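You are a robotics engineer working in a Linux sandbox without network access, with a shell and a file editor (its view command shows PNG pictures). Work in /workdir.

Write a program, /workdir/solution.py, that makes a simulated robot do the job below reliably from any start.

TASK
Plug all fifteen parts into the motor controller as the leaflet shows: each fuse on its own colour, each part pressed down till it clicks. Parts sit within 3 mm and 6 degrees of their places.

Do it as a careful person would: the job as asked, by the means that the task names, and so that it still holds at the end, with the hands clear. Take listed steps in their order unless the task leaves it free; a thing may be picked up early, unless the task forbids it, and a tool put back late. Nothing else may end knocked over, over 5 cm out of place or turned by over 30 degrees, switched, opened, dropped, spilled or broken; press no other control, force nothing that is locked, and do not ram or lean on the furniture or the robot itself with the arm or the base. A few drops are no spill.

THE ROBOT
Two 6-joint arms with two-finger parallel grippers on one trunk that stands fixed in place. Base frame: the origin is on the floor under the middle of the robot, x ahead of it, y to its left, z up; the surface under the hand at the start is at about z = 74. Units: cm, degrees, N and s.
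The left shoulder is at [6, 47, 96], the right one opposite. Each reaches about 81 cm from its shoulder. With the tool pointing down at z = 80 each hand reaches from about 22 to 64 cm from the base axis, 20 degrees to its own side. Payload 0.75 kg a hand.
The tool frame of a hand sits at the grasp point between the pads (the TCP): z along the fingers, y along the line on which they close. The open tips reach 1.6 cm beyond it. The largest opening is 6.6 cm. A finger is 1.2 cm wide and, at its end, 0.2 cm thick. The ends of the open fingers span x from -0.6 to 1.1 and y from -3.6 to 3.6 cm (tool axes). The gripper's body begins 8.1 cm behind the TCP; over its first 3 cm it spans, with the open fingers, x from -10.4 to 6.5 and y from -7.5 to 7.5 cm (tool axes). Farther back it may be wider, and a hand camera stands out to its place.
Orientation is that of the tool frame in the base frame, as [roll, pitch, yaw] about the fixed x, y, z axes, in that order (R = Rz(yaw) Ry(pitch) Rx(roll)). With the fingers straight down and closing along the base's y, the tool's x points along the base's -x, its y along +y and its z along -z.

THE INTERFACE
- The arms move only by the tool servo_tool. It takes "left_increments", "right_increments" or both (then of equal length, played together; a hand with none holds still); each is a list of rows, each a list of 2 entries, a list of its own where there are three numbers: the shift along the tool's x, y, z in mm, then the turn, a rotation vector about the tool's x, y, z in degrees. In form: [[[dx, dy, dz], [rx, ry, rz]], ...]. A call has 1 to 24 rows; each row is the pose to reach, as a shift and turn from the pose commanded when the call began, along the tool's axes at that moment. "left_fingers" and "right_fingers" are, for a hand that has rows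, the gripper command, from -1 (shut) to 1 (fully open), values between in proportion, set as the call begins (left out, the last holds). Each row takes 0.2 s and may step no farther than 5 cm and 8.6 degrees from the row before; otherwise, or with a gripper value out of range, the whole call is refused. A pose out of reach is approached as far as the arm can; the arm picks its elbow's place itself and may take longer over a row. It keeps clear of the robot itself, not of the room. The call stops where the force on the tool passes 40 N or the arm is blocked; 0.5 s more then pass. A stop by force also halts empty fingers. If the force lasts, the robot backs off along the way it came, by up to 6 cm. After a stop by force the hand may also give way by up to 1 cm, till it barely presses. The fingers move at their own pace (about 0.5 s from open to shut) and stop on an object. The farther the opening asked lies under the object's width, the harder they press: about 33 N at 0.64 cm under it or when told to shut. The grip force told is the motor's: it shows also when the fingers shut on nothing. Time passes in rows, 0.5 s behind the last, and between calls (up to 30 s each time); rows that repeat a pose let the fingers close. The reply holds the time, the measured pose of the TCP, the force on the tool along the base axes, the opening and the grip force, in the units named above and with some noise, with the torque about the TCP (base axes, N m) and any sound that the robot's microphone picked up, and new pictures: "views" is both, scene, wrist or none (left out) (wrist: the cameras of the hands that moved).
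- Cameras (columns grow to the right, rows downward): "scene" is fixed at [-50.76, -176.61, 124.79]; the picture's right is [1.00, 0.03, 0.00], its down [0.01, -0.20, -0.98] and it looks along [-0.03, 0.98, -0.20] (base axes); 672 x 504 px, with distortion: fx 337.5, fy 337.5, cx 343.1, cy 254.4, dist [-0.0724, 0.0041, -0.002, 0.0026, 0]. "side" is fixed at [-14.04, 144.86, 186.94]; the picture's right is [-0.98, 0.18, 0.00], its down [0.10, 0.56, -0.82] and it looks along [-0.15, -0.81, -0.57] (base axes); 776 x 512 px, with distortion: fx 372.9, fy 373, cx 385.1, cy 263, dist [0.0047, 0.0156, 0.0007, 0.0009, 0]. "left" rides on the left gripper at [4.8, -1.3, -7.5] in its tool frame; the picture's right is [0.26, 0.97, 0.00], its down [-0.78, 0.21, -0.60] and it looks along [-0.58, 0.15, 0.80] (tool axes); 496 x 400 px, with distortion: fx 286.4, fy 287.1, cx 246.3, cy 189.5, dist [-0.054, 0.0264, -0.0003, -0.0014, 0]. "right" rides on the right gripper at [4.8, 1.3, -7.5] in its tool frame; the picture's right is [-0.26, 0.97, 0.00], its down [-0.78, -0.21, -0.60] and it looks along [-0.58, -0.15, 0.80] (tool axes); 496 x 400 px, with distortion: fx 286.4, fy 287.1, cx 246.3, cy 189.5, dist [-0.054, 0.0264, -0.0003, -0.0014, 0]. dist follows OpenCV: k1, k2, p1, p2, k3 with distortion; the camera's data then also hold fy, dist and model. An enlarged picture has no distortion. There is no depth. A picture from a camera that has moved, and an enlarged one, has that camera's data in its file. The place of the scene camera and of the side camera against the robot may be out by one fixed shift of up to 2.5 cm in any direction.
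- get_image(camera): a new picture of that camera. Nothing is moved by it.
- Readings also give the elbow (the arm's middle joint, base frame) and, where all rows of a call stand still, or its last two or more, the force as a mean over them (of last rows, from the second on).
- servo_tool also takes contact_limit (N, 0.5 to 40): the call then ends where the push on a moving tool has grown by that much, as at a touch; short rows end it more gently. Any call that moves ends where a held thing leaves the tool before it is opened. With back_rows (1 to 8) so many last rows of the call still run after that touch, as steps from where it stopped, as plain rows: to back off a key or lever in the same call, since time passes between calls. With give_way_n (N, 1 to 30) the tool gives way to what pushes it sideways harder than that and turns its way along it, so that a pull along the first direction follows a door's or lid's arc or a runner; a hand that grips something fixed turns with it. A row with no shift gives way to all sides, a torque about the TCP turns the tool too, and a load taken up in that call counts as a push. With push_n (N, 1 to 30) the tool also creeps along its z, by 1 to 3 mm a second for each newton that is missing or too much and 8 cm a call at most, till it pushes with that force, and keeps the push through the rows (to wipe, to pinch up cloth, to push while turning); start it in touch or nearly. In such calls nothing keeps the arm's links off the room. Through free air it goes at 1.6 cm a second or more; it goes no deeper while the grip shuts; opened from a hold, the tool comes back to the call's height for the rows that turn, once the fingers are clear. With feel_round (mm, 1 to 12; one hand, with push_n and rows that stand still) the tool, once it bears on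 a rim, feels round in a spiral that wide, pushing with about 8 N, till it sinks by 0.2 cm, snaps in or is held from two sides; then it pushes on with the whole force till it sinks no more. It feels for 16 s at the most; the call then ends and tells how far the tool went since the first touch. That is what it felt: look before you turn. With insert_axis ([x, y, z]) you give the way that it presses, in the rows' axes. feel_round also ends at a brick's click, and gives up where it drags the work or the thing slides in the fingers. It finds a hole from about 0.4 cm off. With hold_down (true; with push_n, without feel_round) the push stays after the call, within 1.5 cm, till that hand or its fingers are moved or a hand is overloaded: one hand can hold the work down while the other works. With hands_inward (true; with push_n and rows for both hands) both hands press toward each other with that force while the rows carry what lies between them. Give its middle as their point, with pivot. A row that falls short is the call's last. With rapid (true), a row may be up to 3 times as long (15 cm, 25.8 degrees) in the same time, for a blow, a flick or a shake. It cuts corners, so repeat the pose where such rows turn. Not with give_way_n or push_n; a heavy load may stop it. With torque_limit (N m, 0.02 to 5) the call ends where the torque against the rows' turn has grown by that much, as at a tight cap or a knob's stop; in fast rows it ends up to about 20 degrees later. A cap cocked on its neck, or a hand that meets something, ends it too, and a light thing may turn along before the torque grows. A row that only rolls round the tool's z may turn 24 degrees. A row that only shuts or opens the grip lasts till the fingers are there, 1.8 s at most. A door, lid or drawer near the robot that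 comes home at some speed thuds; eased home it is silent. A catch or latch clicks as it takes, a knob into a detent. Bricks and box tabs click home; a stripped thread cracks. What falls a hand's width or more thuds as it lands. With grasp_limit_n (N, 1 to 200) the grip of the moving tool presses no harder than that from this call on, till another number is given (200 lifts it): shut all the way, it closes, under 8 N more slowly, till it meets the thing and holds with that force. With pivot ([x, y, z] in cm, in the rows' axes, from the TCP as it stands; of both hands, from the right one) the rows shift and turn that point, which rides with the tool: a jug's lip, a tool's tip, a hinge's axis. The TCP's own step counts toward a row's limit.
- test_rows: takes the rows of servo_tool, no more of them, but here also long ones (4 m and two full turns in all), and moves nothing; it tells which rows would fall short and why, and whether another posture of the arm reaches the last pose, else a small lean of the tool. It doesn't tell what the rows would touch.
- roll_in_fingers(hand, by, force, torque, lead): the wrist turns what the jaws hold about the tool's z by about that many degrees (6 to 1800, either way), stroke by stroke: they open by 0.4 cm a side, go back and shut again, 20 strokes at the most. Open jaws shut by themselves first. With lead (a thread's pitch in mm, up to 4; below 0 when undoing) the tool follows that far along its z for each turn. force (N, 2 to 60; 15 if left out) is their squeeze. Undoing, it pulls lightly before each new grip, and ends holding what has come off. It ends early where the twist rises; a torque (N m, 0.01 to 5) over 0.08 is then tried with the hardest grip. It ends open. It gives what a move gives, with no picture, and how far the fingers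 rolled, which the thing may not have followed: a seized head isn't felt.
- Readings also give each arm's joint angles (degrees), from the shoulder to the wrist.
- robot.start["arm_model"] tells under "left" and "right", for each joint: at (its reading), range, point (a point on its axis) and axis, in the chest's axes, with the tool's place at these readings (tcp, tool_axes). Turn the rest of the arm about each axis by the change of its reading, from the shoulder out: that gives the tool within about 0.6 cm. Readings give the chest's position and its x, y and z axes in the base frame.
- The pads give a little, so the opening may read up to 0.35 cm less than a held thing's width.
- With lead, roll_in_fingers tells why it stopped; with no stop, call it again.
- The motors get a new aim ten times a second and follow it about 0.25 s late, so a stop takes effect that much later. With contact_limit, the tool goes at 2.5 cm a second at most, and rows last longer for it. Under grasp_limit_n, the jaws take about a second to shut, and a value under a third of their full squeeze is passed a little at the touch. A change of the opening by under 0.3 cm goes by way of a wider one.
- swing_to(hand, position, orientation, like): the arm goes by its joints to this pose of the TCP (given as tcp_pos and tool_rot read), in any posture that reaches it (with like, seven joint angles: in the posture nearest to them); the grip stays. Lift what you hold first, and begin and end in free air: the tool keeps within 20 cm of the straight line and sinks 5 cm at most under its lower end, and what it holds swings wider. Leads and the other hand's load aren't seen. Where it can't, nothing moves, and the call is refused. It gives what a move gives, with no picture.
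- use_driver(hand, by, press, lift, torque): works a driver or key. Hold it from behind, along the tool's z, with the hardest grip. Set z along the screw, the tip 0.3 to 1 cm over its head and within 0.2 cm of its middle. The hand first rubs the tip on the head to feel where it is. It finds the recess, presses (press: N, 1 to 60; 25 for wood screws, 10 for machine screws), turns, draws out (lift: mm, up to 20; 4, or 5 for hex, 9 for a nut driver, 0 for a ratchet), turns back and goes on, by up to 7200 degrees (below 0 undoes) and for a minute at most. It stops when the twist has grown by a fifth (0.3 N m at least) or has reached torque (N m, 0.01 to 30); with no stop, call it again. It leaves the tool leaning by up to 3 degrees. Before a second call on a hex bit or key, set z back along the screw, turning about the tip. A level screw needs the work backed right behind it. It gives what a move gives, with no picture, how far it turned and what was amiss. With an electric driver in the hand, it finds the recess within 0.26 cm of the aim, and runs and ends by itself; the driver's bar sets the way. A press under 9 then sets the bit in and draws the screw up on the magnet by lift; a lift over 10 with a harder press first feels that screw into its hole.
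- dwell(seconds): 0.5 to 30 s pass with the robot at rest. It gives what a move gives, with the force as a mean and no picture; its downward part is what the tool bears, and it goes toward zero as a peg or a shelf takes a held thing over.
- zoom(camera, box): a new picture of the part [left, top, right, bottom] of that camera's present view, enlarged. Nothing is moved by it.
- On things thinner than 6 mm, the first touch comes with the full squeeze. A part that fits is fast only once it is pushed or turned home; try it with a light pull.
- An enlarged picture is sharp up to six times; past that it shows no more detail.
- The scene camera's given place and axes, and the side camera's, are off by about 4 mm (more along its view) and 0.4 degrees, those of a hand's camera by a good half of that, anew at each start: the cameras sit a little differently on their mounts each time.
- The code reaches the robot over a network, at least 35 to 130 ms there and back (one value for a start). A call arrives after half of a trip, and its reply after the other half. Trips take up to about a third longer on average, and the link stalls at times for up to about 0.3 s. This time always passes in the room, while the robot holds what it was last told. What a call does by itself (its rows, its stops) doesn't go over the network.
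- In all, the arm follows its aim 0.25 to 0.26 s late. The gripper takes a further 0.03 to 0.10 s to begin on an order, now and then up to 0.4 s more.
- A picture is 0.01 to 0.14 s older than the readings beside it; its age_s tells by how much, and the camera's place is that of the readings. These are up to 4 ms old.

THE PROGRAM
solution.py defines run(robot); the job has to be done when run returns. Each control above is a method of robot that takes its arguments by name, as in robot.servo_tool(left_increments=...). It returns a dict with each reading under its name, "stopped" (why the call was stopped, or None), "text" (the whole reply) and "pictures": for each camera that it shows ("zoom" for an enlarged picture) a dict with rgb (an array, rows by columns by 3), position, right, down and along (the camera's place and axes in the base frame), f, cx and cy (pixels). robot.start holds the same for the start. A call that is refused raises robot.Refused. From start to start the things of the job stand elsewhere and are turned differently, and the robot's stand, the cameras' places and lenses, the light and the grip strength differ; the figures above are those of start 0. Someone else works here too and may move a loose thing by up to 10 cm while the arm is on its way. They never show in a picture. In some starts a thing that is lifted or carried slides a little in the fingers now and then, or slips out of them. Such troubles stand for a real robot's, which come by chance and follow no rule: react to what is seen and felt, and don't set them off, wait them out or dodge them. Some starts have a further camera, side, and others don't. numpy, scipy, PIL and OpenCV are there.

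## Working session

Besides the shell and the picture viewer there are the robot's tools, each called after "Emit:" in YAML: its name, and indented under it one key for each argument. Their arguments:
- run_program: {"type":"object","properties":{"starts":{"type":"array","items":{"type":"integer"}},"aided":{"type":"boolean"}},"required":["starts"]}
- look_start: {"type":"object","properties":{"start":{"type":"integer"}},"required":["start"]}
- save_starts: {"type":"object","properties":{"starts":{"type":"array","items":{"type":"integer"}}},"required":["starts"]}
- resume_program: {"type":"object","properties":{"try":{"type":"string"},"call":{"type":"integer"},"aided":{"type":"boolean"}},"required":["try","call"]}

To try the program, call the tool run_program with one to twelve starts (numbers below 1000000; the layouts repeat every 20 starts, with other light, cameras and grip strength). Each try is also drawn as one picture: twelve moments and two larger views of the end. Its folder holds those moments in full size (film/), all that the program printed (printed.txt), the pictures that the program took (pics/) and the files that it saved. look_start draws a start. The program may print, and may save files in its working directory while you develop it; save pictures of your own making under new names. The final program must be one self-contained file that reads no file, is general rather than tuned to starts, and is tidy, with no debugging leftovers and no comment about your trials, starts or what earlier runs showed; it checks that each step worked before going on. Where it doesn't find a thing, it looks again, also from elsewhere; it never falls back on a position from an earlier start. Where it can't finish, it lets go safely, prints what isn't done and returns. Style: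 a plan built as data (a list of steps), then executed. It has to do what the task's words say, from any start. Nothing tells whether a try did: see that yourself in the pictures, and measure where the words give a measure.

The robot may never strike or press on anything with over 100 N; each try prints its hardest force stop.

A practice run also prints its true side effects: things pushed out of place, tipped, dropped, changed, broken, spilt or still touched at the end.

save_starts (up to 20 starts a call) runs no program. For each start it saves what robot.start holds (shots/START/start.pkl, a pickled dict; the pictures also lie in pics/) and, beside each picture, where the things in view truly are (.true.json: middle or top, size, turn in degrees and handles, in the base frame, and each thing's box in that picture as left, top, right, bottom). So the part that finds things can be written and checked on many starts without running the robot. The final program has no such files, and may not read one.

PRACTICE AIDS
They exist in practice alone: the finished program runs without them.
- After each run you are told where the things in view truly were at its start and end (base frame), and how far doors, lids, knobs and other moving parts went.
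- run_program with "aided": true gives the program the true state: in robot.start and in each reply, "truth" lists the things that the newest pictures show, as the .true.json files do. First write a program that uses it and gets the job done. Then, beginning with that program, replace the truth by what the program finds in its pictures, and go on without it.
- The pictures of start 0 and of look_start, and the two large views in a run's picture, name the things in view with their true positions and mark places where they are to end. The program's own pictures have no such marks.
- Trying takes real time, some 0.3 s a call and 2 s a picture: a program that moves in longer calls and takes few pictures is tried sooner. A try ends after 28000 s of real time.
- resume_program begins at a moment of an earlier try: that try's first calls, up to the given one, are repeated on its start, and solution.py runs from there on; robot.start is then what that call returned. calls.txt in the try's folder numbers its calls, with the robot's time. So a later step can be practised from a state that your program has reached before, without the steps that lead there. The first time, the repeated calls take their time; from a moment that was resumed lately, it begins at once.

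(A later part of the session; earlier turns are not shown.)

```bash
cd /workdir && cat src/f_grasps.py src/h_plan.py; cat dev/mk.sh dev/harness.py
```

```text
# ---------------------------------------------------------------------------
# Grasps
# ---------------------------------------------------------------------------

TIP_Z, TIP_X = 1.6, (-0.11, 0.89)
FINGER_ROOM, TIP_GAP = 1.6, 0.2
STEEPEST = 57
DETOUR, DEAD_END = 8, 100


@dataclass(frozen=True)
class Leeway:
    """How a part is approached: the fingers' spare opening, how much of the usual gaps they may give up,
    and how far below the part's top they may reach."""
    room: float = FINGER_ROOM
    slack: float = 0.0
    depth: float = np.inf


ROOMY, TIGHT, CRAMPED = Leeway(), Leeway(0.9, 0.1, 1.1), Leeway(0.7, 0.25, 0.6)


def hand_points(opening):
    """Points on the hand's outside, in the tool frame, and the gap that each has to keep."""
    fingers = [(x, side * (opening / 2 + y), TIP_Z - 6 * s) for s in np.linspace(0, 1, 13) for side in (1, -1)
               for x in np.linspace(TIP_X[0] - 2.1 * s, TIP_X[1] + 1.5 * s, 4) for y in (0.55 * s, 0.15 + 2.5 * s)]
    camera = [(x, y, z) for x, z in ((2.9, -4.8), (5.8, -6.8)) for y in np.linspace(-3, 3, 7)]
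    body = [(x, y, -8.1) for x in np.linspace(-10.4, 6.5, 12) for y in np.linspace(-7.5, 7.5, 13)]
    points = np.array(fingers + camera + body)
    return points, np.minimum(0.1 * (TIP_Z - points[:, 2]), 0.6) - 0.05


class Grasp:
    """A way for a hand to hold a part: at a band, across a direction, with the tool leaning from the part's top."""

    def __init__(self, hand, kind, band, yaw, tilt, leeway=ROOMY):
        self.hand, self.kind, self.band, self.yaw, self.tilt, self.leeway = hand, kind, band, yaw, tilt, leeway
        self.tool = shift(z=np.mean(band)) @ pointing(yaw, tilt) @ shift(-np.mean(TIP_X), 0, -1)

    @property
    def points(self):
        """The part's corners within the band."""
        points = self.kind.shape.points
        return points[np.abs(points[:, 2] - np.mean(self.band)) < np.ptp(self.band) / 2 + 0.01]

    @property
    def width(self):
        return np.ptp(self.points @ self.tool[:3, 1])

    def cost(self, place):
        """How awkward this grasp is with the part at a place; infinite if it is impossible."""
        tool = place @ self.tool
        lean = np.arccos(np.clip(-tool[2, 2], -1, 1)) / DEG
        if lean > STEEPEST or abs(tool[2, 1]) > 0.6:
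            return np.inf
        unusual = 3 * (self.kind is not KNOB) * abs(np.sin(self.yaw * DEG)) + 3 * self.kind.bands.index(self.band)
        return (((lean - 25) / 18) ** 2 + 20 * tool[2, 1] ** 2 + 2 * (tool[2, 0] > 0) + unusual
                + max(self.hand.strain(tool), self.hand.strain(shift(z=3) @ tool)))

    def _ledges(self, attitude):
        """Points on what stands out beyond the band, in the tool's axes."""
        shape = self.kind.shape
        points = apply(inverse(attitude), np.linspace(shape.points, shape.points[shape.next], 5).reshape(-1, 3))
        return np.unique(np.round(points[np.abs(points[:, 1]) > self.width / 2 + 0.15] * [1, 0, 1], 1), axis=0)

    def fit(self, bench, places, plugging):
        """Slide the fingers to where they hold most of the part. Tells whether they hold enough of it."""
        is_flat = self.yaw % 90 == 0 and self.kind is not KNOB
        half = is_flat * np.ptp(self.points @ turn("z", self.yaw)[:3, 0]) / 2
        along, up = (grid.ravel() for grid in np.meshgrid(np.linspace(-1, 1, 21), np.linspace(*self.band, 7)))
        attitude = pointing(self.yaw, self.tilt)
        contacts = apply(inverse(attitude) @ turn("z", self.yaw), np.c_[along * half, 0 * along, up])
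        steps = np.arange(-1.5, 1.51, 0.05)
        slides = np.stack(np.meshgrid(steps, [0], steps), -1).reshape(-1, 3) + (inverse(attitude) @ self.tool)[:3, 3]
        x, _, z = np.moveaxis(contacts - slides[:, None], -1, 0)
        inset = np.minimum(0.55 - np.abs(x - np.mean(TIP_X)), np.minimum(z, TIP_Z - z))
        overlap = np.clip(0.5 + inset / 0.3, 0, 1) @ (1 - 0.3 * along ** 2) / len(along)
        x, _, z = np.moveaxis(self._ledges(attitude) - slides[:, None], -1, 0)
        overlap[np.any((z < TIP_Z + 0.2) & (np.abs(x - np.mean(TIP_X)) < 0.65 + 0.3 * (TIP_Z - z)), 1)] = 0
        floors = [(place, bench.surface(apply(place, self.kind.middle)) + TIP_GAP) for place in places]
        floors.append((places[0], apply(places[0], self.kind.shape.points)[:, 2].max() - self.leeway.depth))
        if plugging:
            floors.append((np.eye(4), max(self.kind.floor, self.band[0] * (self.yaw % 180 == 90))))
        for frame, floor in floors:
            for corner in TIP_X:
                overlap[apply(frame @ attitude, slides + [corner, 0, TIP_Z])[:, 2] < floor - 0.02] = 0
        self.tool = attitude @ shift(*slides[np.argmax(overlap)])
        return overlap.max() > 0.1 and (self.band == self.kind.bands[0] or not plugging)

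    def clear(self, bench, part, place, leeway):
        points, needs = hand_points(self.width + leeway.room)
        return np.all(bench.gaps(apply(place @ self.tool, points), part) > needs - leeway.slack)

    def works(self, bench, part, start, goal, plugging):
        return (self.fit(bench, [start] if plugging else [start, goal], plugging)
                and self.clear(bench, part, start, self.leeway) and self.clear(bench, part, goal, ROOMY))


class Hold(Grasp):
    """The grasp that a hand has on its part now."""

    def __init__(self, hand):
        super().__init__(hand, hand.part.kind, hand.band, 0, 0)
        self.tool = inverse(hand.in_hand)

    def is_square(self):
        """Whether the fingers lie on the part as they should for plugging it in."""
        nearest = max(abs(self.tool[:3, 1] @ turn("z", hold)[:3, 1]) for hold in self.kind.holds)
        lowest = min(apply(self.tool, [corner, 0, TIP_Z])[2] for corner in TIP_X)
        return nearest > np.cos(9 * DEG) and lowest > self.kind.floor - 0.6 and self.band == self.kind.bands[0]

    def works(self, bench, part, start, goal, plugging):
        return self.clear(bench, part, goal, Leeway(slack=0.4)) and (self.is_square() or not plugging)


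@dataclass
class Move:
    """A grasp, and the place to which it takes a part."""
    cost: float = np.inf
    grasp: Grasp = None
    place: np.ndarray = None
    plugging: bool = False


def cheapest(moves):
    return min(moves, key=lambda move: move.cost)


def grasps_at(hands, kind, place, leeway=ROOMY):
    """The grasps that are possible with the part at a place, each with its cost."""
    ways = [(hold + flip, tilt) for hold in kind.holds for flip in (0, 180) for tilt in range(-175, 181, 5)]
    ways = [way for way in ways if (place @ pointing(*way))[2, 2] < -np.cos(STEEPEST * DEG)]
    grasps = [Grasp(hand, kind, band, *way, leeway) for way in ways for hand in hands for band in kind.bands]
    costs = [grasp.cost(place) for grasp in grasps]
    return [(cost, grasp) for cost, grasp in zip(costs, grasps) if cost < np.inf]


def best_move(bench, part, start, options, goal, plugging):
    """Of the grasps at a start, the best that also works at a goal."""
    moves = [Move(cost + grasp.cost(goal), copy(grasp), goal, plugging) for cost, grasp in options]
    for move in sorted(moves, key=lambda move: move.cost):
        if move.cost < np.inf and move.grasp.works(bench, part, start, goal, plugging):
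            return move
    return Move()


def plugging_move(bench, part, start, options, socket):
    """A part goes in the way round that it was packed, unless that is no longer known."""
    twins = (0, 180) if part.strayed and 180 in part.kind.twins else (0,)
    return cheapest(best_move(bench, part, start, options, socket.seat @ turn("z", twin), True) for twin in twins)


def parking_move(bench, part, options, socket):
    """The best way to put a part down for a new grasp; failing that, to get it nearer to upright."""
    kind, spot, moves = part.kind, bench.free_spot(part), []
    as_it_lies = (pose(part.pose[:3, :3]),) if part.strayed and part.pose is not None else ()
    for attitude in kind.rests + as_it_lies:
        for yaw in range(0, 360, 30):
            place = bench.resting(kind, spot, turn("z", yaw) @ attitude)
            move = best_move(bench, part, part.pose, options, place, False)
            if move.grasp:
                onward = plugging_move(bench, part, place, grasps_at(bench.hands, kind, place), socket)
                move.cost += DETOUR + min(onward.cost, DEAD_END * (2 - attitude[2, 2]))
            moves.append(move)
        if cheapest(moves).cost < DEAD_END:
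            break
    return cheapest(moves)


def next_move(bench, part, options, socket, may_plug=True):
    """How to take a part, and where to: its socket, or a spot from which it can get there better."""
    move = plugging_move(bench, part, part.pose, options, socket) if may_plug else Move()
    if move.cost > DETOUR:
        move = cheapest([move, parking_move(bench, part, options, socket)])
    return move


# ---------------------------------------------------------------------------
# The plan
# ---------------------------------------------------------------------------

@dataclass
class Step:
    what: str
    skill: object
    arguments: tuple = ()
    tries: int = 2


PLAN = ([Step("raise the hands", Worker.free_hands)]
        + [Step(f"find the board with the {side} hand", Worker.find_kit, (side,)) for side in ("left", "right")]
        + [Step("find the parts", Worker.find_parts)]
        + [Step(f"plug a {socket.kind.name} into {name}", Worker.plug_in, (name,), 10) for name, socket in SOCKETS.items()]
        + [Step("look over the board", Worker.look_over_board),
           Step("attend to the parts in doubt", Worker.clear_doubts, tries=10)])
LAST_STEP = Step("take the hands clear", Worker.withdraw, tries=3)


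def attempt(worker, step):
    """Carry out a step, recovering from troubles. Tells whether it worked."""
    for _ in range(step.tries):
        try:
            if worker.troubled:
                worker.recover()
                worker.troubled = False
            step.skill(worker, *step.arguments)
            return True
        except Trouble as trouble:
            print(f"While trying to {step.what}: {trouble}")
            worker.troubled = True
    return False


def run(robot):
    worker, steps = Worker(robot), list(PLAN)
    while steps and attempt(worker, steps[0]):
        steps.pop(0)
    if not attempt(worker, LAST_STEP):
        steps.append(LAST_STEP)
    print("Not done: " + "; ".join(step.what for step in steps) if steps else "All fifteen parts have clicked home.")
#!/bin/bash
cd /workdir; cat src/[a-z]_*.py dev/harness.py "$@" > solution.py; python3 -m py_compile solution.py && rm -rf __pycache__


# ---- development harness ----
import pickle, time, traceback, builtins
np.set_printoptions(precision=2, suppress=True, linewidth=220)
LOG=[]; NOTES=[]; OUT=['out.txt']; HOOK={}
def print(*a,**k):
    if OUT[0]:
        with open(OUT[0],'a') as f: builtins.print(*a,file=f,**k)
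        if OUT[0]=='out.txt' and str(a[0]).startswith(('Not done','All fif')): builtins.print(str(a[0])[:80])
class Spy:
    def __init__(s, robot): s._r=robot; s.start=robot.start; s.Refused=robot.Refused; LOG.append(('start',{},robot.start))
    def __getattr__(s, name):
        def call(**k):
            r=getattr(s._r,name)(**k); keep=dict(r)
            if name=='zoom': keep['pictures']={'zoom':{a:b for a,b in r['pictures']['zoom'].items() if a!='rgb'}}
            LOG.append((name,k,keep))
            extra=[l for l in r['text'].split('\n') if l and not l.startswith(('t:','left_','right_','chest','truth')) and 'joints allow' not in l and 'f, cx' not in l and '.png' not in l and 'stops so far' not in l]
            if (extra and name!='zoom') or r['stopped'] or 'heard' in r: print('   #',len(LOG)-1,name,'t',r.get('t'),'|',' / '.join(extra)[:400])
            return r
        return call
def note(**k): NOTES.append(dict(k,call=len(LOG)-1))
def tw(t): return np.r_[t[:3],np.asarray(t[3:])/DEG]
def wrap(owner,name,after=None,before=None):
    inner=getattr(owner,name) if owner else globals()[name]
    def outer(*a,**k):
        b=before(*a,**k) if before else None
        r=inner(*a,**k)
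        if after: after(r,b,*a,**k)
        if name in HOOK: HOOK[name](r,b,*a,**k)
        return r
    setattr(owner,name,outer) if owner else globals().__setitem__(name,outer)
LAST={}
def N(): return len(LOG)-1
def state(h): return f"F {h.reading('wrist_force')} op {h.reading('opening')} {h.reading('grip_force')}"
wrap(None,'align',lambda r,b,*a,**k:LAST.update(fit=r))
wrap(Hand,'move',lambda r,b,h,*g,**k:print(N(),'  move',h.side[0],h.tool()[:3,3],'miss',tw(difference(h.tool(),g[-1])),state(h),*(['held',tw(to_twist(h.held()))] if h.part else [])))
wrap(Hand,'press',lambda r,b,h,f,*a,**k:print(N(),'  press',h.side[0],f[0],k,'went',tw(difference(h.tool(),b)),state(h),*(['held',tw(to_twist(h.held()))] if h.part else [])),lambda h,f,**k:LAST.update(force=f[0]) or h.tool())
wrap(Bench,'register',lambda r,b,s,h,v,*a,**k:print(N(),'  reg',h.side[0],'%.2f'%LAST['fit'].score,LAST['fit'].points,tw(difference(h.tool(),b)),'' if r else 'REG-FAILED'),lambda s,h,*a,**k:h.tool())
wrap(Bench,'sight',lambda r,b,s,kind,guess,*a,**k:print(N(),'  sight',kind.name,'%.2f %.1f'%(r.edges,r.misfit),LAST['fit'].points,'at',tw(to_twist(r.pose)),'by',tw(difference(r.pose,guess))))
wrap(None,'find_board',lambda r,b,*a:print(N(),'board',r is not None and tw(to_twist(r))))
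wrap(Worker,'lay_down',lambda r,b,w,h:print(N(),'LAID DOWN'))
wrap(None,'next_move',lambda r,b,bench,part,o,s,*a:r.grasp and print(N(),'==',s.name,'t',round(bench.hands[0].link.readings['t']),r.grasp.hand.side[0],r.grasp.yaw,r.grasp.tilt,'held' if part.pose is None else np.round(part.pose[:2,3]),'->','seat' if r.plugging else 'mat',np.round(turn_vector(r.place)/DEG),'c%.0f'%r.cost))
wrap(Bench,'find',lambda r,b,s,k,*a,**kw:print(N(),' find',k.name,kw,'%.2f'%r.merit,r.pose is not None and tw(to_twist(r.pose))))
def rel(h,p):
    o=h.outward(p[:3,3]); v=difference(h.held(),p); return 'mm %s rot %s'%(np.round(np.array([o,np.cross(UP,o),UP])@v[:3]*10,1),np.round(v[3:]/DEG,1))
wrap(Hand,'slide',lambda r,b,h,w,f,*a,**k:print(N(),'  slide',h.side[0],w,'went',tw(difference(h.tool(),b)),state(h)),lambda h,*a,**k:h.tool())
wrap(Worker,'bring',None,lambda w,h,p:LAST.update(place=p))
wrap(Worker,'inspect',lambda r,b,w,h:print(N(),' > seen',rel(h,LAST['place']),'slip',np.round(tw(difference(h.in_hand,b))*[10,10,10,1,1,1],1)),lambda w,h:h.in_hand)
wrap(Worker,'enter',lambda r,b,w,h,m:print(N(),' entered',r,rel(h,m)))
wrap(Worker,'press_home',lambda r,b,w,h,k,s:print(N(),' home',h.part.clicked,'' if w.link.clicks>b else 'SILENT',LAST['force']),lambda w,*a:w.link.clicks)
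wrap(Worker,'release',lambda r,p,w,h:print(N(),' released',np.round(tw(difference(p.pose,p.seat if p.socket else LAST['place']))*[10,10,10,1,1,1],1)),lambda w,h:h.part)
def which(robot):
    K={(27.7, 8.06, 108.31, 31.53, -15.89, 107.46): 0, (34.35, 69.55, 102.63, 30.41, -73.74, 102.05): 1, (42.4, 75.99, 99.48, 35.09, -22.66, 107.68): 2, (34.09, 8.96, 102.63, 31.27, -16.36, 105.0): 3, (39.23, 13.95, 96.23, 36.95, -19.35, 101.86): 4, (32.46, 13.97, 103.16, 30.51, -73.77, 105.88): 5, (33.84, 9.76, 104.55, 30.44, -73.66, 100.59): 6, (34.44, 69.61, 105.35, 36.92, -19.41, 100.75): 7, (34.51, 69.59, 105.3, 30.94, -17.06, 105.74): 8, (28.12, 6.63, 108.41, 36.11, -20.98, 104.68): 9, (34.36, 69.51, 103.05, 30.41, -73.68, 100.59): 10, (34.46, 69.56, 104.83, 31.23, -16.59, 109.31): 11, (42.29, 75.87, 95.64, 35.58, -21.78, 104.33): 12, (34.32, 7.89, 99.51, 36.85, -19.55, 102.54): 13, (28.08, 6.54, 106.65, 31.76, -15.39, 106.81): 14, (32.6, 13.67, 105.9, 34.88, -22.94, 103.07): 15, (34.2, 8.61, 103.88, 36.7, -19.83, 104.17): 16, (34.21, 8.64, 103.29, 30.79, -17.35, 107.68): 17, (34.21, 8.46, 99.38, 35.35, -22.12, 106.05): 18, (32.98, 12.65, 105.45, 31.25, -16.45, 106.93): 19}
    return K[min(K,key=lambda k:length(np.subtract(k,list(robot.start['left_tcp_pos'])+list(robot.start['right_tcp_pos']))))]
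experiment=globals().get('run')
def run(robot):
    t0=time.time()
    try: experiment(Spy(robot))
    except Exception: print(traceback.format_exc()); builtins.print(traceback.format_exc()[-300:])
    builtins.print('calls',len(LOG),'real',round(time.time()-t0),'cpu',round(time.process_time()),'clicks',sum('snap' in str(r.get('heard')) for _,_,r in LOG))
    pickle.dump((LOG,NOTES),open('log.pkl','wb'))
```

```bash
cd /workdir && cat src/g_work.py | head -400
```

```text
# ---------------------------------------------------------------------------
# Skills
# ---------------------------------------------------------------------------

TRAVEL_Z = 5.0
CLOSE, WIDE = 10.5, 25.0
FAINTLY_SEEN, SEEN, CLEARLY_SEEN = -0.2, 0.03, 0.12
SEARCH_PLACES = (2, 24), (2, 8), (-12, 24), (-12, 8), (-24, 8)
LIGHT_TOUCH = 2.5
TUGS = (0.5, 4), (0.3, 5), (0.1, 7), (0.5, 5), (0.1, 9), (0.3, 9), (0.1, 11)
PRESSES = 10, 17, 21, 25, 28, 31
GRIPPED = spread((0.2, 0.1, 0.2), 0.5)
SLIPPED = spread((0.3, 0.1, 0.3), (6, 10, 5))
SLIPS = [(0, 0, 0)] + [(*turns, 50) for turns in [(0, 0), (0, 10), (0, -10), (7, 0), (-7, 0), (0, 22), (0, -22), (8, 12),
                                                  (-8, 12), (8, -12), (-8, -12), (0, 38), (0, -38)]]


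class Worker:
    """Both hands at the bench."""

    def __init__(self, robot):
        self.link = Link(robot)
        self.hands = [Hand(self.link, side) for side in ("left", "right")]
        self.bench = Bench(self.hands)
        self.tries_with_grasp, self.troubled, self.doubts = 0, False, []

    def other(self, hand):
        return self.hands[hand is self.hands[0]]

    def holder(self):
        return next((hand for hand in self.hands if hand.part), None)

    # Moving about

    def lifted(self, hand, tool):
        """A pose raised until the hand and what it holds pass over everything."""
        points = hand_points(FULL_OPENING)[0]
        if hand.part:
            points = np.vstack([points, apply(hand.in_hand, hand.part.kind.shape.points)])
        return shift(z=max(0, TRAVEL_Z - apply(tool, points)[:, 2].min())) @ tool

    def travel(self, hand, goal, opening=None):
        """Go up, across and down to a pose."""
        start = hand.tool()
        legs = [(self.lifted(hand, start), 10), (self.lifted(hand, goal), 18), (goal, 7)]
        legs = [leg for leg, (before, _) in zip(legs, [(start, 0)] + legs) if length(difference(leg[0], before)) > 0.01]
        hand.move(*(leg[0] for leg in legs), speed=[leg[1] for leg in legs], opening=opening)

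    def stand_aside(self, hand):
        goal = self.bench.tray @ shift(-12, hand.sign * 26, 10) @ pointing(-hand.sign * 45, 20)
        if length(difference(goal, hand.tool())) > 2:
            self.travel(hand, goal)

    # Looking

    def register(self, hand, view):
        """Find from a view where the hand is. If it does not fit, the camera's whole picture is tried first."""
        if not self.bench.register(hand, view):
            hand.calibration.loosen(0.5)
            if not self.bench.register(hand, hand.picture(), 90):
                raise Trouble(f"the {hand.side} camera does not see the kit where it was")
            self.bench.register(hand, view, 12)
        return view

    def look(self, hand, at=None, span=WIDE):
        return self.register(hand, hand.picture(at, span))

    def survey(self, at, span):
        """Two views of a place from different sides, by the hand on whose side it lies."""
        hand, views = self.hands[int(at[1] < 0)], []
        self.bench.go_by_nearest(at)
        self.stand_aside(self.other(hand))
        x, y, _ = hand.outward(at)
        for distance, aside, highest in ((31, 25, 55), (27, -15, 42)):
            goals = [hand.viewpoint(at, distance, np.arctan2(y, x) / DEG + hand.sign * aside, elevation)
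                     for elevation in range(highest, 20, -4)]
            self.travel(hand, hand.easiest(goals), FULL_OPENING)
            view = self.look(hand, at, max(span, WIDE))
            if span < WIDE:
                view = hand.picture(at, span)
                view.foreground = self.bench.fingers()
            views.append(view)
        return views

    def free_hands(self):
        for hand in self.hands:
            hand.move(shift(38, hand.sign * 30, 100) @ DOWN, opening=FULL_OPENING)
            hand.synchronise()

    def find_kit(self, side):
        """Find the main board with one hand's camera, and learn from it how that arm truly moves."""
        hand = self.hands[side == "right"]
        hand.calibration = Calibration(hand.chain, np.eye(4))
        for x, y, z in ((43, 4, 100), (40, 0, 100), (46, 10, 100), (34, -4, 100), (36, 14, 106)):
            hand.move(shift(x, hand.sign * y, z) @ pointing(-hand.sign * 15, 12))
            view = hand.picture()
            find_mount(hand, view)
            if first_calibration(hand, view):
                break
        else:
            raise Trouble("the main board is not to be seen")
        self.bench.register(hand, view, 12)
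        for y, distance, azimuth, elevation in ((6, 27, 0, 50), (3, 21, 50, 32), (8, 19, 0, 30)):
            hand.move(hand.viewpoint([0, hand.sign * y, 0], distance, -hand.sign * azimuth, elevation))
            if not self.bench.register(hand, hand.picture(), 24):
                self.look(hand)
        self.stand_aside(hand)

    def find_parts(self):
        """Look over both pads, and then wherever else it takes."""
        for x, y, *_ in PADS[::-1]:
            views = self.survey(apply(self.bench.tray, [x - 1, y, 0]), WIDE + 2)
            for kind in self.bench.missing():
                sighting = self.bench.find(kind, views)
                if sighting.merit > CLEARLY_SEEN:
                    self.bench.parts.append(Part(kind, sighting.pose))
        for kind in self.bench.missing():
            self.search(kind)

    def search(self, kind):
        """Look for a part, first where it was last, then all over the kit and round it."""
        places = [apply(self.bench.tray, [x, side * y, 0]) for x, y in SEARCH_PLACES for side in (-1, 1)]
        last = self.bench.last_places.get(kind)
        if last is not None:
            places = [last] + sorted(places, key=lambda place: length(place - last))
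        for place in places:
            sighting = self.bench.find(kind, self.survey(place, WIDE), anyhow=True)
            if sighting.merit > FAINTLY_SEEN:
                sighting = self.bench.find(kind, self.survey(apply(sighting.pose, kind.middle), CLOSE), anyhow=True)
                if sighting.merit > CLEARLY_SEEN:
                    self.bench.parts.append(Part(kind, sighting.pose, strayed=True))
                    return
        raise Trouble(f"a {kind.name} is nowhere to be seen")

    def locate(self, part, views):
        """Fit a standing part's pose anew. Tells whether it shows."""
        sighting = max((self.bench.sight(part.kind, part.pose, views, spread(0.3, 4), part, reaches=(reach, 10, 4))
                        for reach in (14, 40)), key=lambda each: each.merit)
        if sighting.merit > SEEN:
            part.pose = sighting.pose
        return sighting.merit > SEEN

    def review(self, socket):
        """Have a close look at what is in a socket already. If it has come out, it is sought anew."""
        part = self.bench.part_in(socket)
        if part and not self.locate(part, self.survey(part.middle(), CLOSE)):
            part.clicked = False
            self.bench.forget(part)

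    def look_over_board(self):
        """Note the sockets whose parts do not look home."""
        self.doubts = []
        for y in (6, -6):
            views = self.survey(np.array([0.0, y, 0]), WIDE)
            for part in [part for part in self.bench.parts if part.socket.y * y > 0]:
                sighting = self.bench.sight(part.kind, part.pose, views, spread(0.1, 1), part)
                if sighting.merit < SEEN or length(difference(sighting.pose, part.seat)[:3]) > 0.25:
                    self.doubts.append(part.socket.name)

    def inspect(self, hand):
        """Find with both cameras how the part sits in the hand. Gives how far its foot was from where it was thought."""
        kind, watcher = hand.part.kind, self.other(hand)
        if not hand.holds():
            raise Trouble(f"the {kind.name} has left the fingers")
        before = hand.held()
        at = apply(before, [0, 0, 0.3])
        views = [each.picture(at, CLOSE) for each in (hand, watcher)]
        for each, view in zip((hand, watcher), views):
            each.calibration.loosen(0.03)
            self.register(each, view)
        axes = hand.tool()[:3, :3]
        pivot = pose(axes, apply(hand.held(), kind.middle))
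        best = self.bench.sight(kind, hand.held(), views, GRIPPED, axes=axes, reaches=(12, 6, 3))
        for roll, lean, reach in SLIPS:
            guess = pivot @ turn("x", roll) @ turn("y", lean) @ inverse(pivot) @ hand.held()
            sighting = self.bench.sight(kind, guess, views, SLIPPED, axes=axes, reaches=(reach, 12, 6, 3)[reach == 0:])
            if sighting.merit > best.merit + 0.03:
                best = sighting
            if best.edges > 0.57:
                break
        if best.edges < 0.4:
            raise Trouble(f"the {kind.name} sits wrongly in the fingers")
        hand.in_hand = inverse(hand.tool()) @ unspun(kind, best.pose, before)
        return length(difference(best.pose, before)[:3])

    # Handling

    def grip(self, grasp, part):
        """Come down on a part by sight. The fingers first close slowly, so as not to drive its pins into the foam."""
        hand, kind = grasp.hand, part.kind
        ground = self.bench.surface(part.middle())
        freedom = IN_FOAM if part.pose[2, 3] < ground - 0.4 else ON_SURFACE
        self.bench.go_by_nearest(part.middle())
        self.stand_aside(self.other(hand))
        self.travel(hand, shift(z=2.5) @ part.pose @ grasp.tool, grasp.width + grasp.leeway.room)
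        for span, least_merit, height in ((WIDE, SEEN, 0.8), (14.5, FAINTLY_SEEN, 0)):
            view = self.look(hand, part.middle(), span)
            sighting = self.bench.sight(kind, part.pose, [view], freedom, part, reaches=(30, 10, 4))
            if sighting.merit < least_merit:
                self.bench.forget(part)
                raise Trouble(f"the {kind.name} is not where it was")
            part.pose = sighting.pose
            goal = part.pose @ grasp.tool
            hand.move(shift(z=height) @ goal, speed=4)
        for _ in range(2):
            if np.all(np.abs(difference(goal, hand.tool())[:3]) < [0.2, 0.15, 0.2]):
                break
            hand.move(goal, speed=3)
        for limit, squeeze in ((4, 1), (200, 15)):
            for _ in range(3):
                hand.press([1.5] * 3, opening=0, grasp_limit_n=limit)
                if hand.reading("grip_force") > squeeze:
                    break
        if abs(hand.reading("opening") - grasp.width) > 0.35:
            self.bench.forget(part)
            raise Trouble(f"the fingers did not take the {kind.name}")
        in_hand = inverse(hand.tool()) @ part.pose
        across = apply(in_hand, grasp.points)[:, 1]
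        hand.part, hand.in_hand, part.pose = part, shift(y=-(across.min() + across.max()) / 2) @ in_hand, None
        hand.band, self.tries_with_grasp = grasp.band, 0

    def pull_up(self, hand, height):
        """Draw the part up in short tugs: a soft arm whose aim runs far ahead pulls askew, and the pins bind."""
        kind, goal = hand.part.kind, hand.tool()[2, 3] + height
        for each in self.hands:
            each.calibration.loosen(0.05)
        for lead, force in TUGS:
            hand.move(shift(z=lead) @ hand.tool(), speed=3 * lead, force=force * UP)
            if hand.tool()[2, 3] > goal:
                return
        self.let_go(hand)
        raise Trouble(f"the {kind.name} is stuck")

    def watch(self, hand, place):
        """Set the other hand's camera on a place at which this hand holds its part."""
        watcher = self.other(hand)
        goals = [watcher.viewpoint(apply(place, UP / 2), 25 + back, -watcher.sign * 68, 28 - back / 2) for back in range(9)]
        self.travel(watcher, watcher.easiest(goals), FULL_OPENING)
        self.look(watcher, place[:3, 3])
        self.inspect(hand)

    def bring(self, hand, place):
        self.bench.go_by(BOARD)
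        self.stand_aside(self.other(hand))
        self.travel(hand, shift(z=1.4) @ place @ inverse(hand.in_hand))
        self.watch(hand, place)

    def hover(self, hand, place):
        """Hold the part just above a place and a little short of it, till the pictures agree with the readings."""
        for _ in range(4):
            hand.carry(shift(*(0.55 * UP - 0.15 * hand.outward(place[:3, 3]))) @ place, speed=3)
            if self.inspect(hand) < 0.2:
                break

    def let_go(self, hand):
        """Take the load off the part, ease the grip, open and rise."""
        part = hand.part
        load = 1 if part.socket else -2
        hand.press([load] * 2)
        hand.press([load], grasp_limit_n=1)
        part.pose, hand.part, hand.in_hand = hand.held(), None, None
        hand.press([load] * 2, opening=hand.reading("opening") + FINGER_ROOM)
        hand.move(shift(z=2.5) @ hand.tool(), speed=5)

    def release(self, hand):
        """Let go of the part and see how it stands."""
        part = hand.part
        self.let_go(hand)
        for each in self.hands:
            each.calibration.loosen(0.05)
        if not self.locate(part, [self.look(each, part.middle(), CLOSE) for each in self.hands]):
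            self.bench.forget(part)
            raise Trouble(f"the {part.kind.name} did not stay as it was put")

    def set_down(self, hand, place):
        self.bring(hand, place)
        self.hover(hand, place)
        hand.carry(shift(z=-0.15) @ place, speed=1.5)
        self.release(hand)

    def lay_down(self, hand):
        """Put the part beside the board just as it is held, and have it sought anew."""
        part = hand.part
        attitude = pose((pointing(-hand.sign * 30, 25) @ hand.in_hand)[:3, :3])
        place = self.bench.resting(part.kind, self.bench.free_spot(part), attitude)
        self.bench.go_by(BOARD)
        self.stand_aside(self.other(hand))
        self.travel(hand, place @ inverse(hand.in_hand))
        self.let_go(hand)
        self.bench.forget(part)

    def insert(self, hand, socket, seat):
        part = hand.part
        mouth = shift(z=part.kind.depth) @ seat
        self.bring(hand, mouth)
        for _ in range(5):
            self.hover(hand, mouth)
            if not Hold(hand).is_square() or hand.strain(seat @ inverse(hand.in_hand)) == np.inf:
                raise Trouble(f"the {part.kind.name} has turned in the fingers")
            if self.enter(hand, mouth):
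                self.press_home(hand, socket, seat)
            if part.socket:
                return self.release(hand)
            hand.press([0])
            self.pull_up(hand, mouth[2, 3] + 0.2 - hand.held()[2, 3])
        raise Trouble(f"the {part.kind.name} does not go into {socket.name}")

    def enter(self, hand, mouth):
        """Land the part lightly on its socket and stroke it across the slot. Tells whether it has dropped in."""
        hand.carry(shift(*(-0.1 * UP - 0.06 * hand.outward(mouth[:3, 3]))) @ mouth, speed=1.5)
        if length(difference(mouth, hand.held())[:2]) > 0.28:
            return False
        stroke, push, rows = np.zeros(3), np.zeros(3), 1
        for _ in range(5):
            hand.slide(stroke, push - LIGHT_TOUCH * UP, rows)
            self.inspect(hand)
            way = difference(mouth, hand.held())[:3]
            off, sunk = length(way[:2]), way[2]
            if sunk > 0.25 or off > 0.32:
                return off < 0.2
            if sunk > 0.08 and off < 0.1:
                break
            along = unit(way * [1, 1, 0])
            stroke, push, rows = (off + 0.06) * along, 1.5 * along, 3
        return off < 0.12

    def press_home(self, hand, socket, seat):
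        """Press harder and harder while the part stays straight, till it clicks.

        Each press ends eased off, since nothing is heard between two calls.
        """
        part, clicks, times_down = hand.part, self.link.clicks, 0
        for force in PRESSES:
            try:
                hand.press([force] * 4 + [0.6 * force])
            finally:
                if self.link.clicks > clicks:
                    part.socket, part.seat, part.clicked = socket, seat, True
            if part.clicked:
                hand.press([min(force + 3, 26)] * 2 + [10])
                self.inspect(hand)
                return self.straighten(hand)
            self.inspect(hand)
            way = difference(hand.held(), seat)
            if way[2] < 0.45 and length(way[:2]) < 0.2:
                part.socket, part.seat = socket, seat
            elif length(way[:2]) > 0.25 or length(way[3:]) > 10 * DEG:
                return
            times_down += way[2] < 0.13
            if part.socket and times_down > 1 and force > 25:
                return self.try_by_pull(hand)

    def try_by_pull(self, hand):
        """The part looks home, but no click was heard: see whether its socket holds it against a light pull."""
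        part = hand.part
        hand.press([0])
        hand.move(shift(z=0.3) @ hand.tool(), speed=1, force=3 * UP)
        self.inspect(hand)
        part.clicked = difference(hand.held(), part.seat)[2] < 0.2
        if part.clicked:
            return hand.press([20, 20, 10])
        part.socket = None
        self.pull_up(hand, part.kind.depth)
        self.lay_down(hand)
        raise Trouble(f"the {part.kind.name} did not hold")

    def straighten(self, hand):
        """Set a part upright that leans in its socket."""
        upright = pose(hand.part.seat[:3, :3], hand.held()[:3, 3])
        if length(difference(upright, hand.held())) > 2 * DEG:
            hand.carry(upright, speed=1, force=-6 * UP)

    def settle(self, part):
        """Take a new grip on a part that sticks in its socket, set it upright and press it down."""
        options = grasps_at(self.hands, part.kind, part.pose)
        grasp = best_move(self.bench, part, part.pose, options, part.seat, True).grasp
        if not grasp:
            raise Trouble(f"there is no way to get at the {part.kind.name}")
        hand = grasp.hand
        self.grip(grasp, part)
        self.watch(hand, part.seat)
        self.straighten(hand)
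        if part.clicked:
            hand.press([16] * 3)
        else:
            self.press_home(hand, part.socket, part.seat)
        self.release(hand)

    def pick(self, socket):
        """Take up a part for a socket, one that lies about before one that is packed. Gives where it goes next."""
        for kind in self.bench.missing():
            self.search(kind)
        part = max((part for part in self.bench.parts if part.kind is socket.kind and not part.socket),
                   key=lambda part: (self.bench.surface(part.middle()) != PAD_Z, part.pose[1, 3]))
        for leeway in (ROOMY, TIGHT, CRAMPED):
            move = next_move(self.bench, part, grasps_at(self.hands, part.kind, part.pose, leeway), socket)
            if move.grasp:
                self.grip(move.grasp, part)
```

```bash
cd /workdir && cat src/g_work.py | tail -n +401
```

```text
                self.pull_up(move.grasp.hand, 0.85)
                return move
        self.bench.forget(part)
        raise Trouble(f"there is no way to take the {part.kind.name}")

    def plug_in(self, name):
        socket = SOCKETS[name]
        self.review(socket)
        for degrees in (4.6, 4.6, 4.6, 4.6, 5, 5.5, 5.5):
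            hand, part = self.holder(), self.bench.part_in(socket)
            if part:
                if part.clicked and part.sits(0.25, degrees):
                    return
                self.settle(part)
                continue
            if hand:
                self.tries_with_grasp += 1
                options = [(0, Hold(hand))] if self.tries_with_grasp < 4 else []
                move = next_move(self.bench, hand.part, options, socket, self.tries_with_grasp < 2)
            else:
                move = self.pick(socket)
            if move.plugging:
                self.insert(move.grasp.hand, socket, move.place)
            elif move.grasp:
                self.set_down(move.grasp.hand, move.place)
            else:
                self.lay_down(hand)
        raise Trouble(f"no part sits right in {name} yet")

    def recover(self):
        """After a trouble: get both hands into free air, and see where the board is."""
        for hand in self.hands:
            if hand.part and not hand.holds():
                hand.part.pose = hand.held()
                self.bench.forget(hand.part)
                hand.part = hand.in_hand = None
            if hand.part and hand.part.socket:
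                self.let_go(hand)
            elif hand.part:
                self.pull_up(hand, 1.2)
            else:
                hand.press([-2, -2], opening=hand.reading("opening") + 1)
            hand.move(self.lifted(hand, hand.tool()), speed=6)
            hand.synchronise()
        if self.bench.landmark:
            hand = self.other(self.holder())
            self.bench.go_by(BOARD)
            self.stand_aside(self.other(hand))
            self.travel(hand, hand.viewpoint(self.bench.tray[:3, 3], 38, -hand.sign * 35, 45), FULL_OPENING)
            self.bench.follow_board(hand.picture())

    def clear_doubts(self):
        while self.doubts:
            self.plug_in(self.doubts[0])
            self.doubts.pop(0)

    def withdraw(self):
        """Put down what is still held, and take both hands clear."""
        if self.holder():
            self.lay_down(self.holder())
        if self.bench.landmark:
            for hand in self.hands:
                self.stand_aside(hand)
```

```bash
cd /workdir && sed -n 1,40p src/e_world.py; cat dev/truetilt.py; cat dev/sum.sh; cat dev/t_start.py; ls runs | tail -12
```

```text
# ---------------------------------------------------------------------------
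# What is known of the bench
# ---------------------------------------------------------------------------

BOARD_ABOVE_FLOOR = 76.4
SEARCH_AREA = -7, 0, 54, 72
ON_SURFACE = spread((0.4, 0.4, 0.02), (0.3, 0.3, 6))
FALLEN = spread(0.4, 12)
IN_FOAM = spread((0.4, 0.4, 0.02), (0.3, 0.3, 0.4))


@dataclass(eq=False)
class Part:
    """A part that has been seen. It has no pose while it is held, and a socket and a seat once it sticks in."""
    kind: Kind
    pose: np.ndarray
    strayed: bool = False
    socket: Socket = None
    seat: np.ndarray = None
    clicked: bool = False

    def sits(self, cm, degrees):
        way = difference(self.seat, self.pose)
        return length(way[:3]) < cm and length(way[3:]) < degrees * DEG

    def middle(self):
        return apply(self.pose, self.kind.middle)


@dataclass
class Sighting:
    """A part's pose as fitted to pictures: how well its edges match, and how ill its colours."""
    pose: np.ndarray
    edges: float = 0.0
    misfit: float = UNLIKE

    @property
    def merit(self):
import sys,glob,pickle,re,numpy as np
for d in sorted(glob.glob('/workdir/runs/%s_start*'%sys.argv[1])):
    L=pickle.load(open(d+'/log.pkl','rb'))[0]; o=[]
    S={"MOTOR 1":(5.6,9.2),"MOTOR 2":(5.6,5),"MOTOR 3":(5.6,.8),"RELAY 1":(5.6,-4.4),"RELAY 2":(5.6,-9.6),"DRIVER 1":(.2,9.2),"DRIVER 2":(.2,5),"DRIVER 3":(.2,.8),"10 A":(.4,-3.6),"15 A":(.4,-7),"20 A":(.4,-10.4),"PROCESSOR":(-5,8.2),"DISPLAY":(-5,.8),"SPEED":(-5,-5),"TORQUE":(-5,-9.8)}
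    for l in open(d+'/out.txt'):
        m=re.match(r'(\d+) == (.*) t .* -> (\w+)',l)
        if m: name,to=m[2],m[3]
        if ' released ' in l and to=='seat':
            v=[float(x) for x in re.findall(r'-?\d+\.?\d*',l.split('released')[1])]; c=int(l.split()[0])
            T=[t for _,_,r in L[c-1:c+1] for t in r.get('truth') or []]
            t=min(T,key=lambda t:np.linalg.norm(np.subtract(t['centre'][:2],[55,-.5])-S[name]))
            o.append('%s %.1f/%d'%(name[:3]+name[-1],np.hypot(v[3],v[4]),t['tilt']))
    print(d[-2:],' '.join(o))
#!/bin/bash
# short account of runs
exec python3 /workdir/dev/sum.py "$@"
# find_parts on the logged first views of earlier runs
exec(open('/workdir/dev/lib.py').read())
import multiprocessing as mp
def one(run):
    L,_=loadlog(run); R=Replay(L); Z=R.zooms()
    vs,b=views_of(run,False,upto=Z[11]); out={}
    NM=nominal().parts
    for views in (vs[-4:-2],vs[-2:]):
        views=[v for _,_,v,_ in views]
        for kind in b.missing():
            s=b.find(kind,views)
            d=min(length(difference(s.pose,p.pose)[:3]) for p in NM if p.kind is kind) if s.pose is not None else 99
            if s.merit>.25: b.parts.append(Part(kind,s.pose))
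            out.setdefault((kind.name,d<1.2),[]).append(s.merit)
    return out
runs=sys.argv[1:] or ['/'.join(os.path.basename(d).split('_start')) for d in sorted(glob.glob('/workdir/runs/*')) if 22<=int(os.path.basename(d)[:3])<=35 and os.path.exists(d+'/log.pkl') and 'restored' not in open(d+'/solution.py').read()]
runs=list({r.split('/')[1]:r for r in runs}.values())
with mp.Pool(2) as p: R=p.map(one,runs,1)
for k in sorted({k for r in R for k,_ in r}):
    t=sorted((m,run) for run,r in zip(runs,R) for m in r.get((k,True),[])); f=sorted((m,run) for run,r in zip(runs,R) for m in r.get((k,False),[]))
    print(k.ljust(14),len(t),'true median %.2f low'%np.median([m for m,_ in t]),['%.2f %s'%x for x in t[:3]],'false',['%.2f %s'%x for x in f[-2:]])
036_start25
036_start26
036_start27
036_start28
037_start29
037_start30
037_start31
037_start32
037_start33
037_start34
037_start35
037_start36
```

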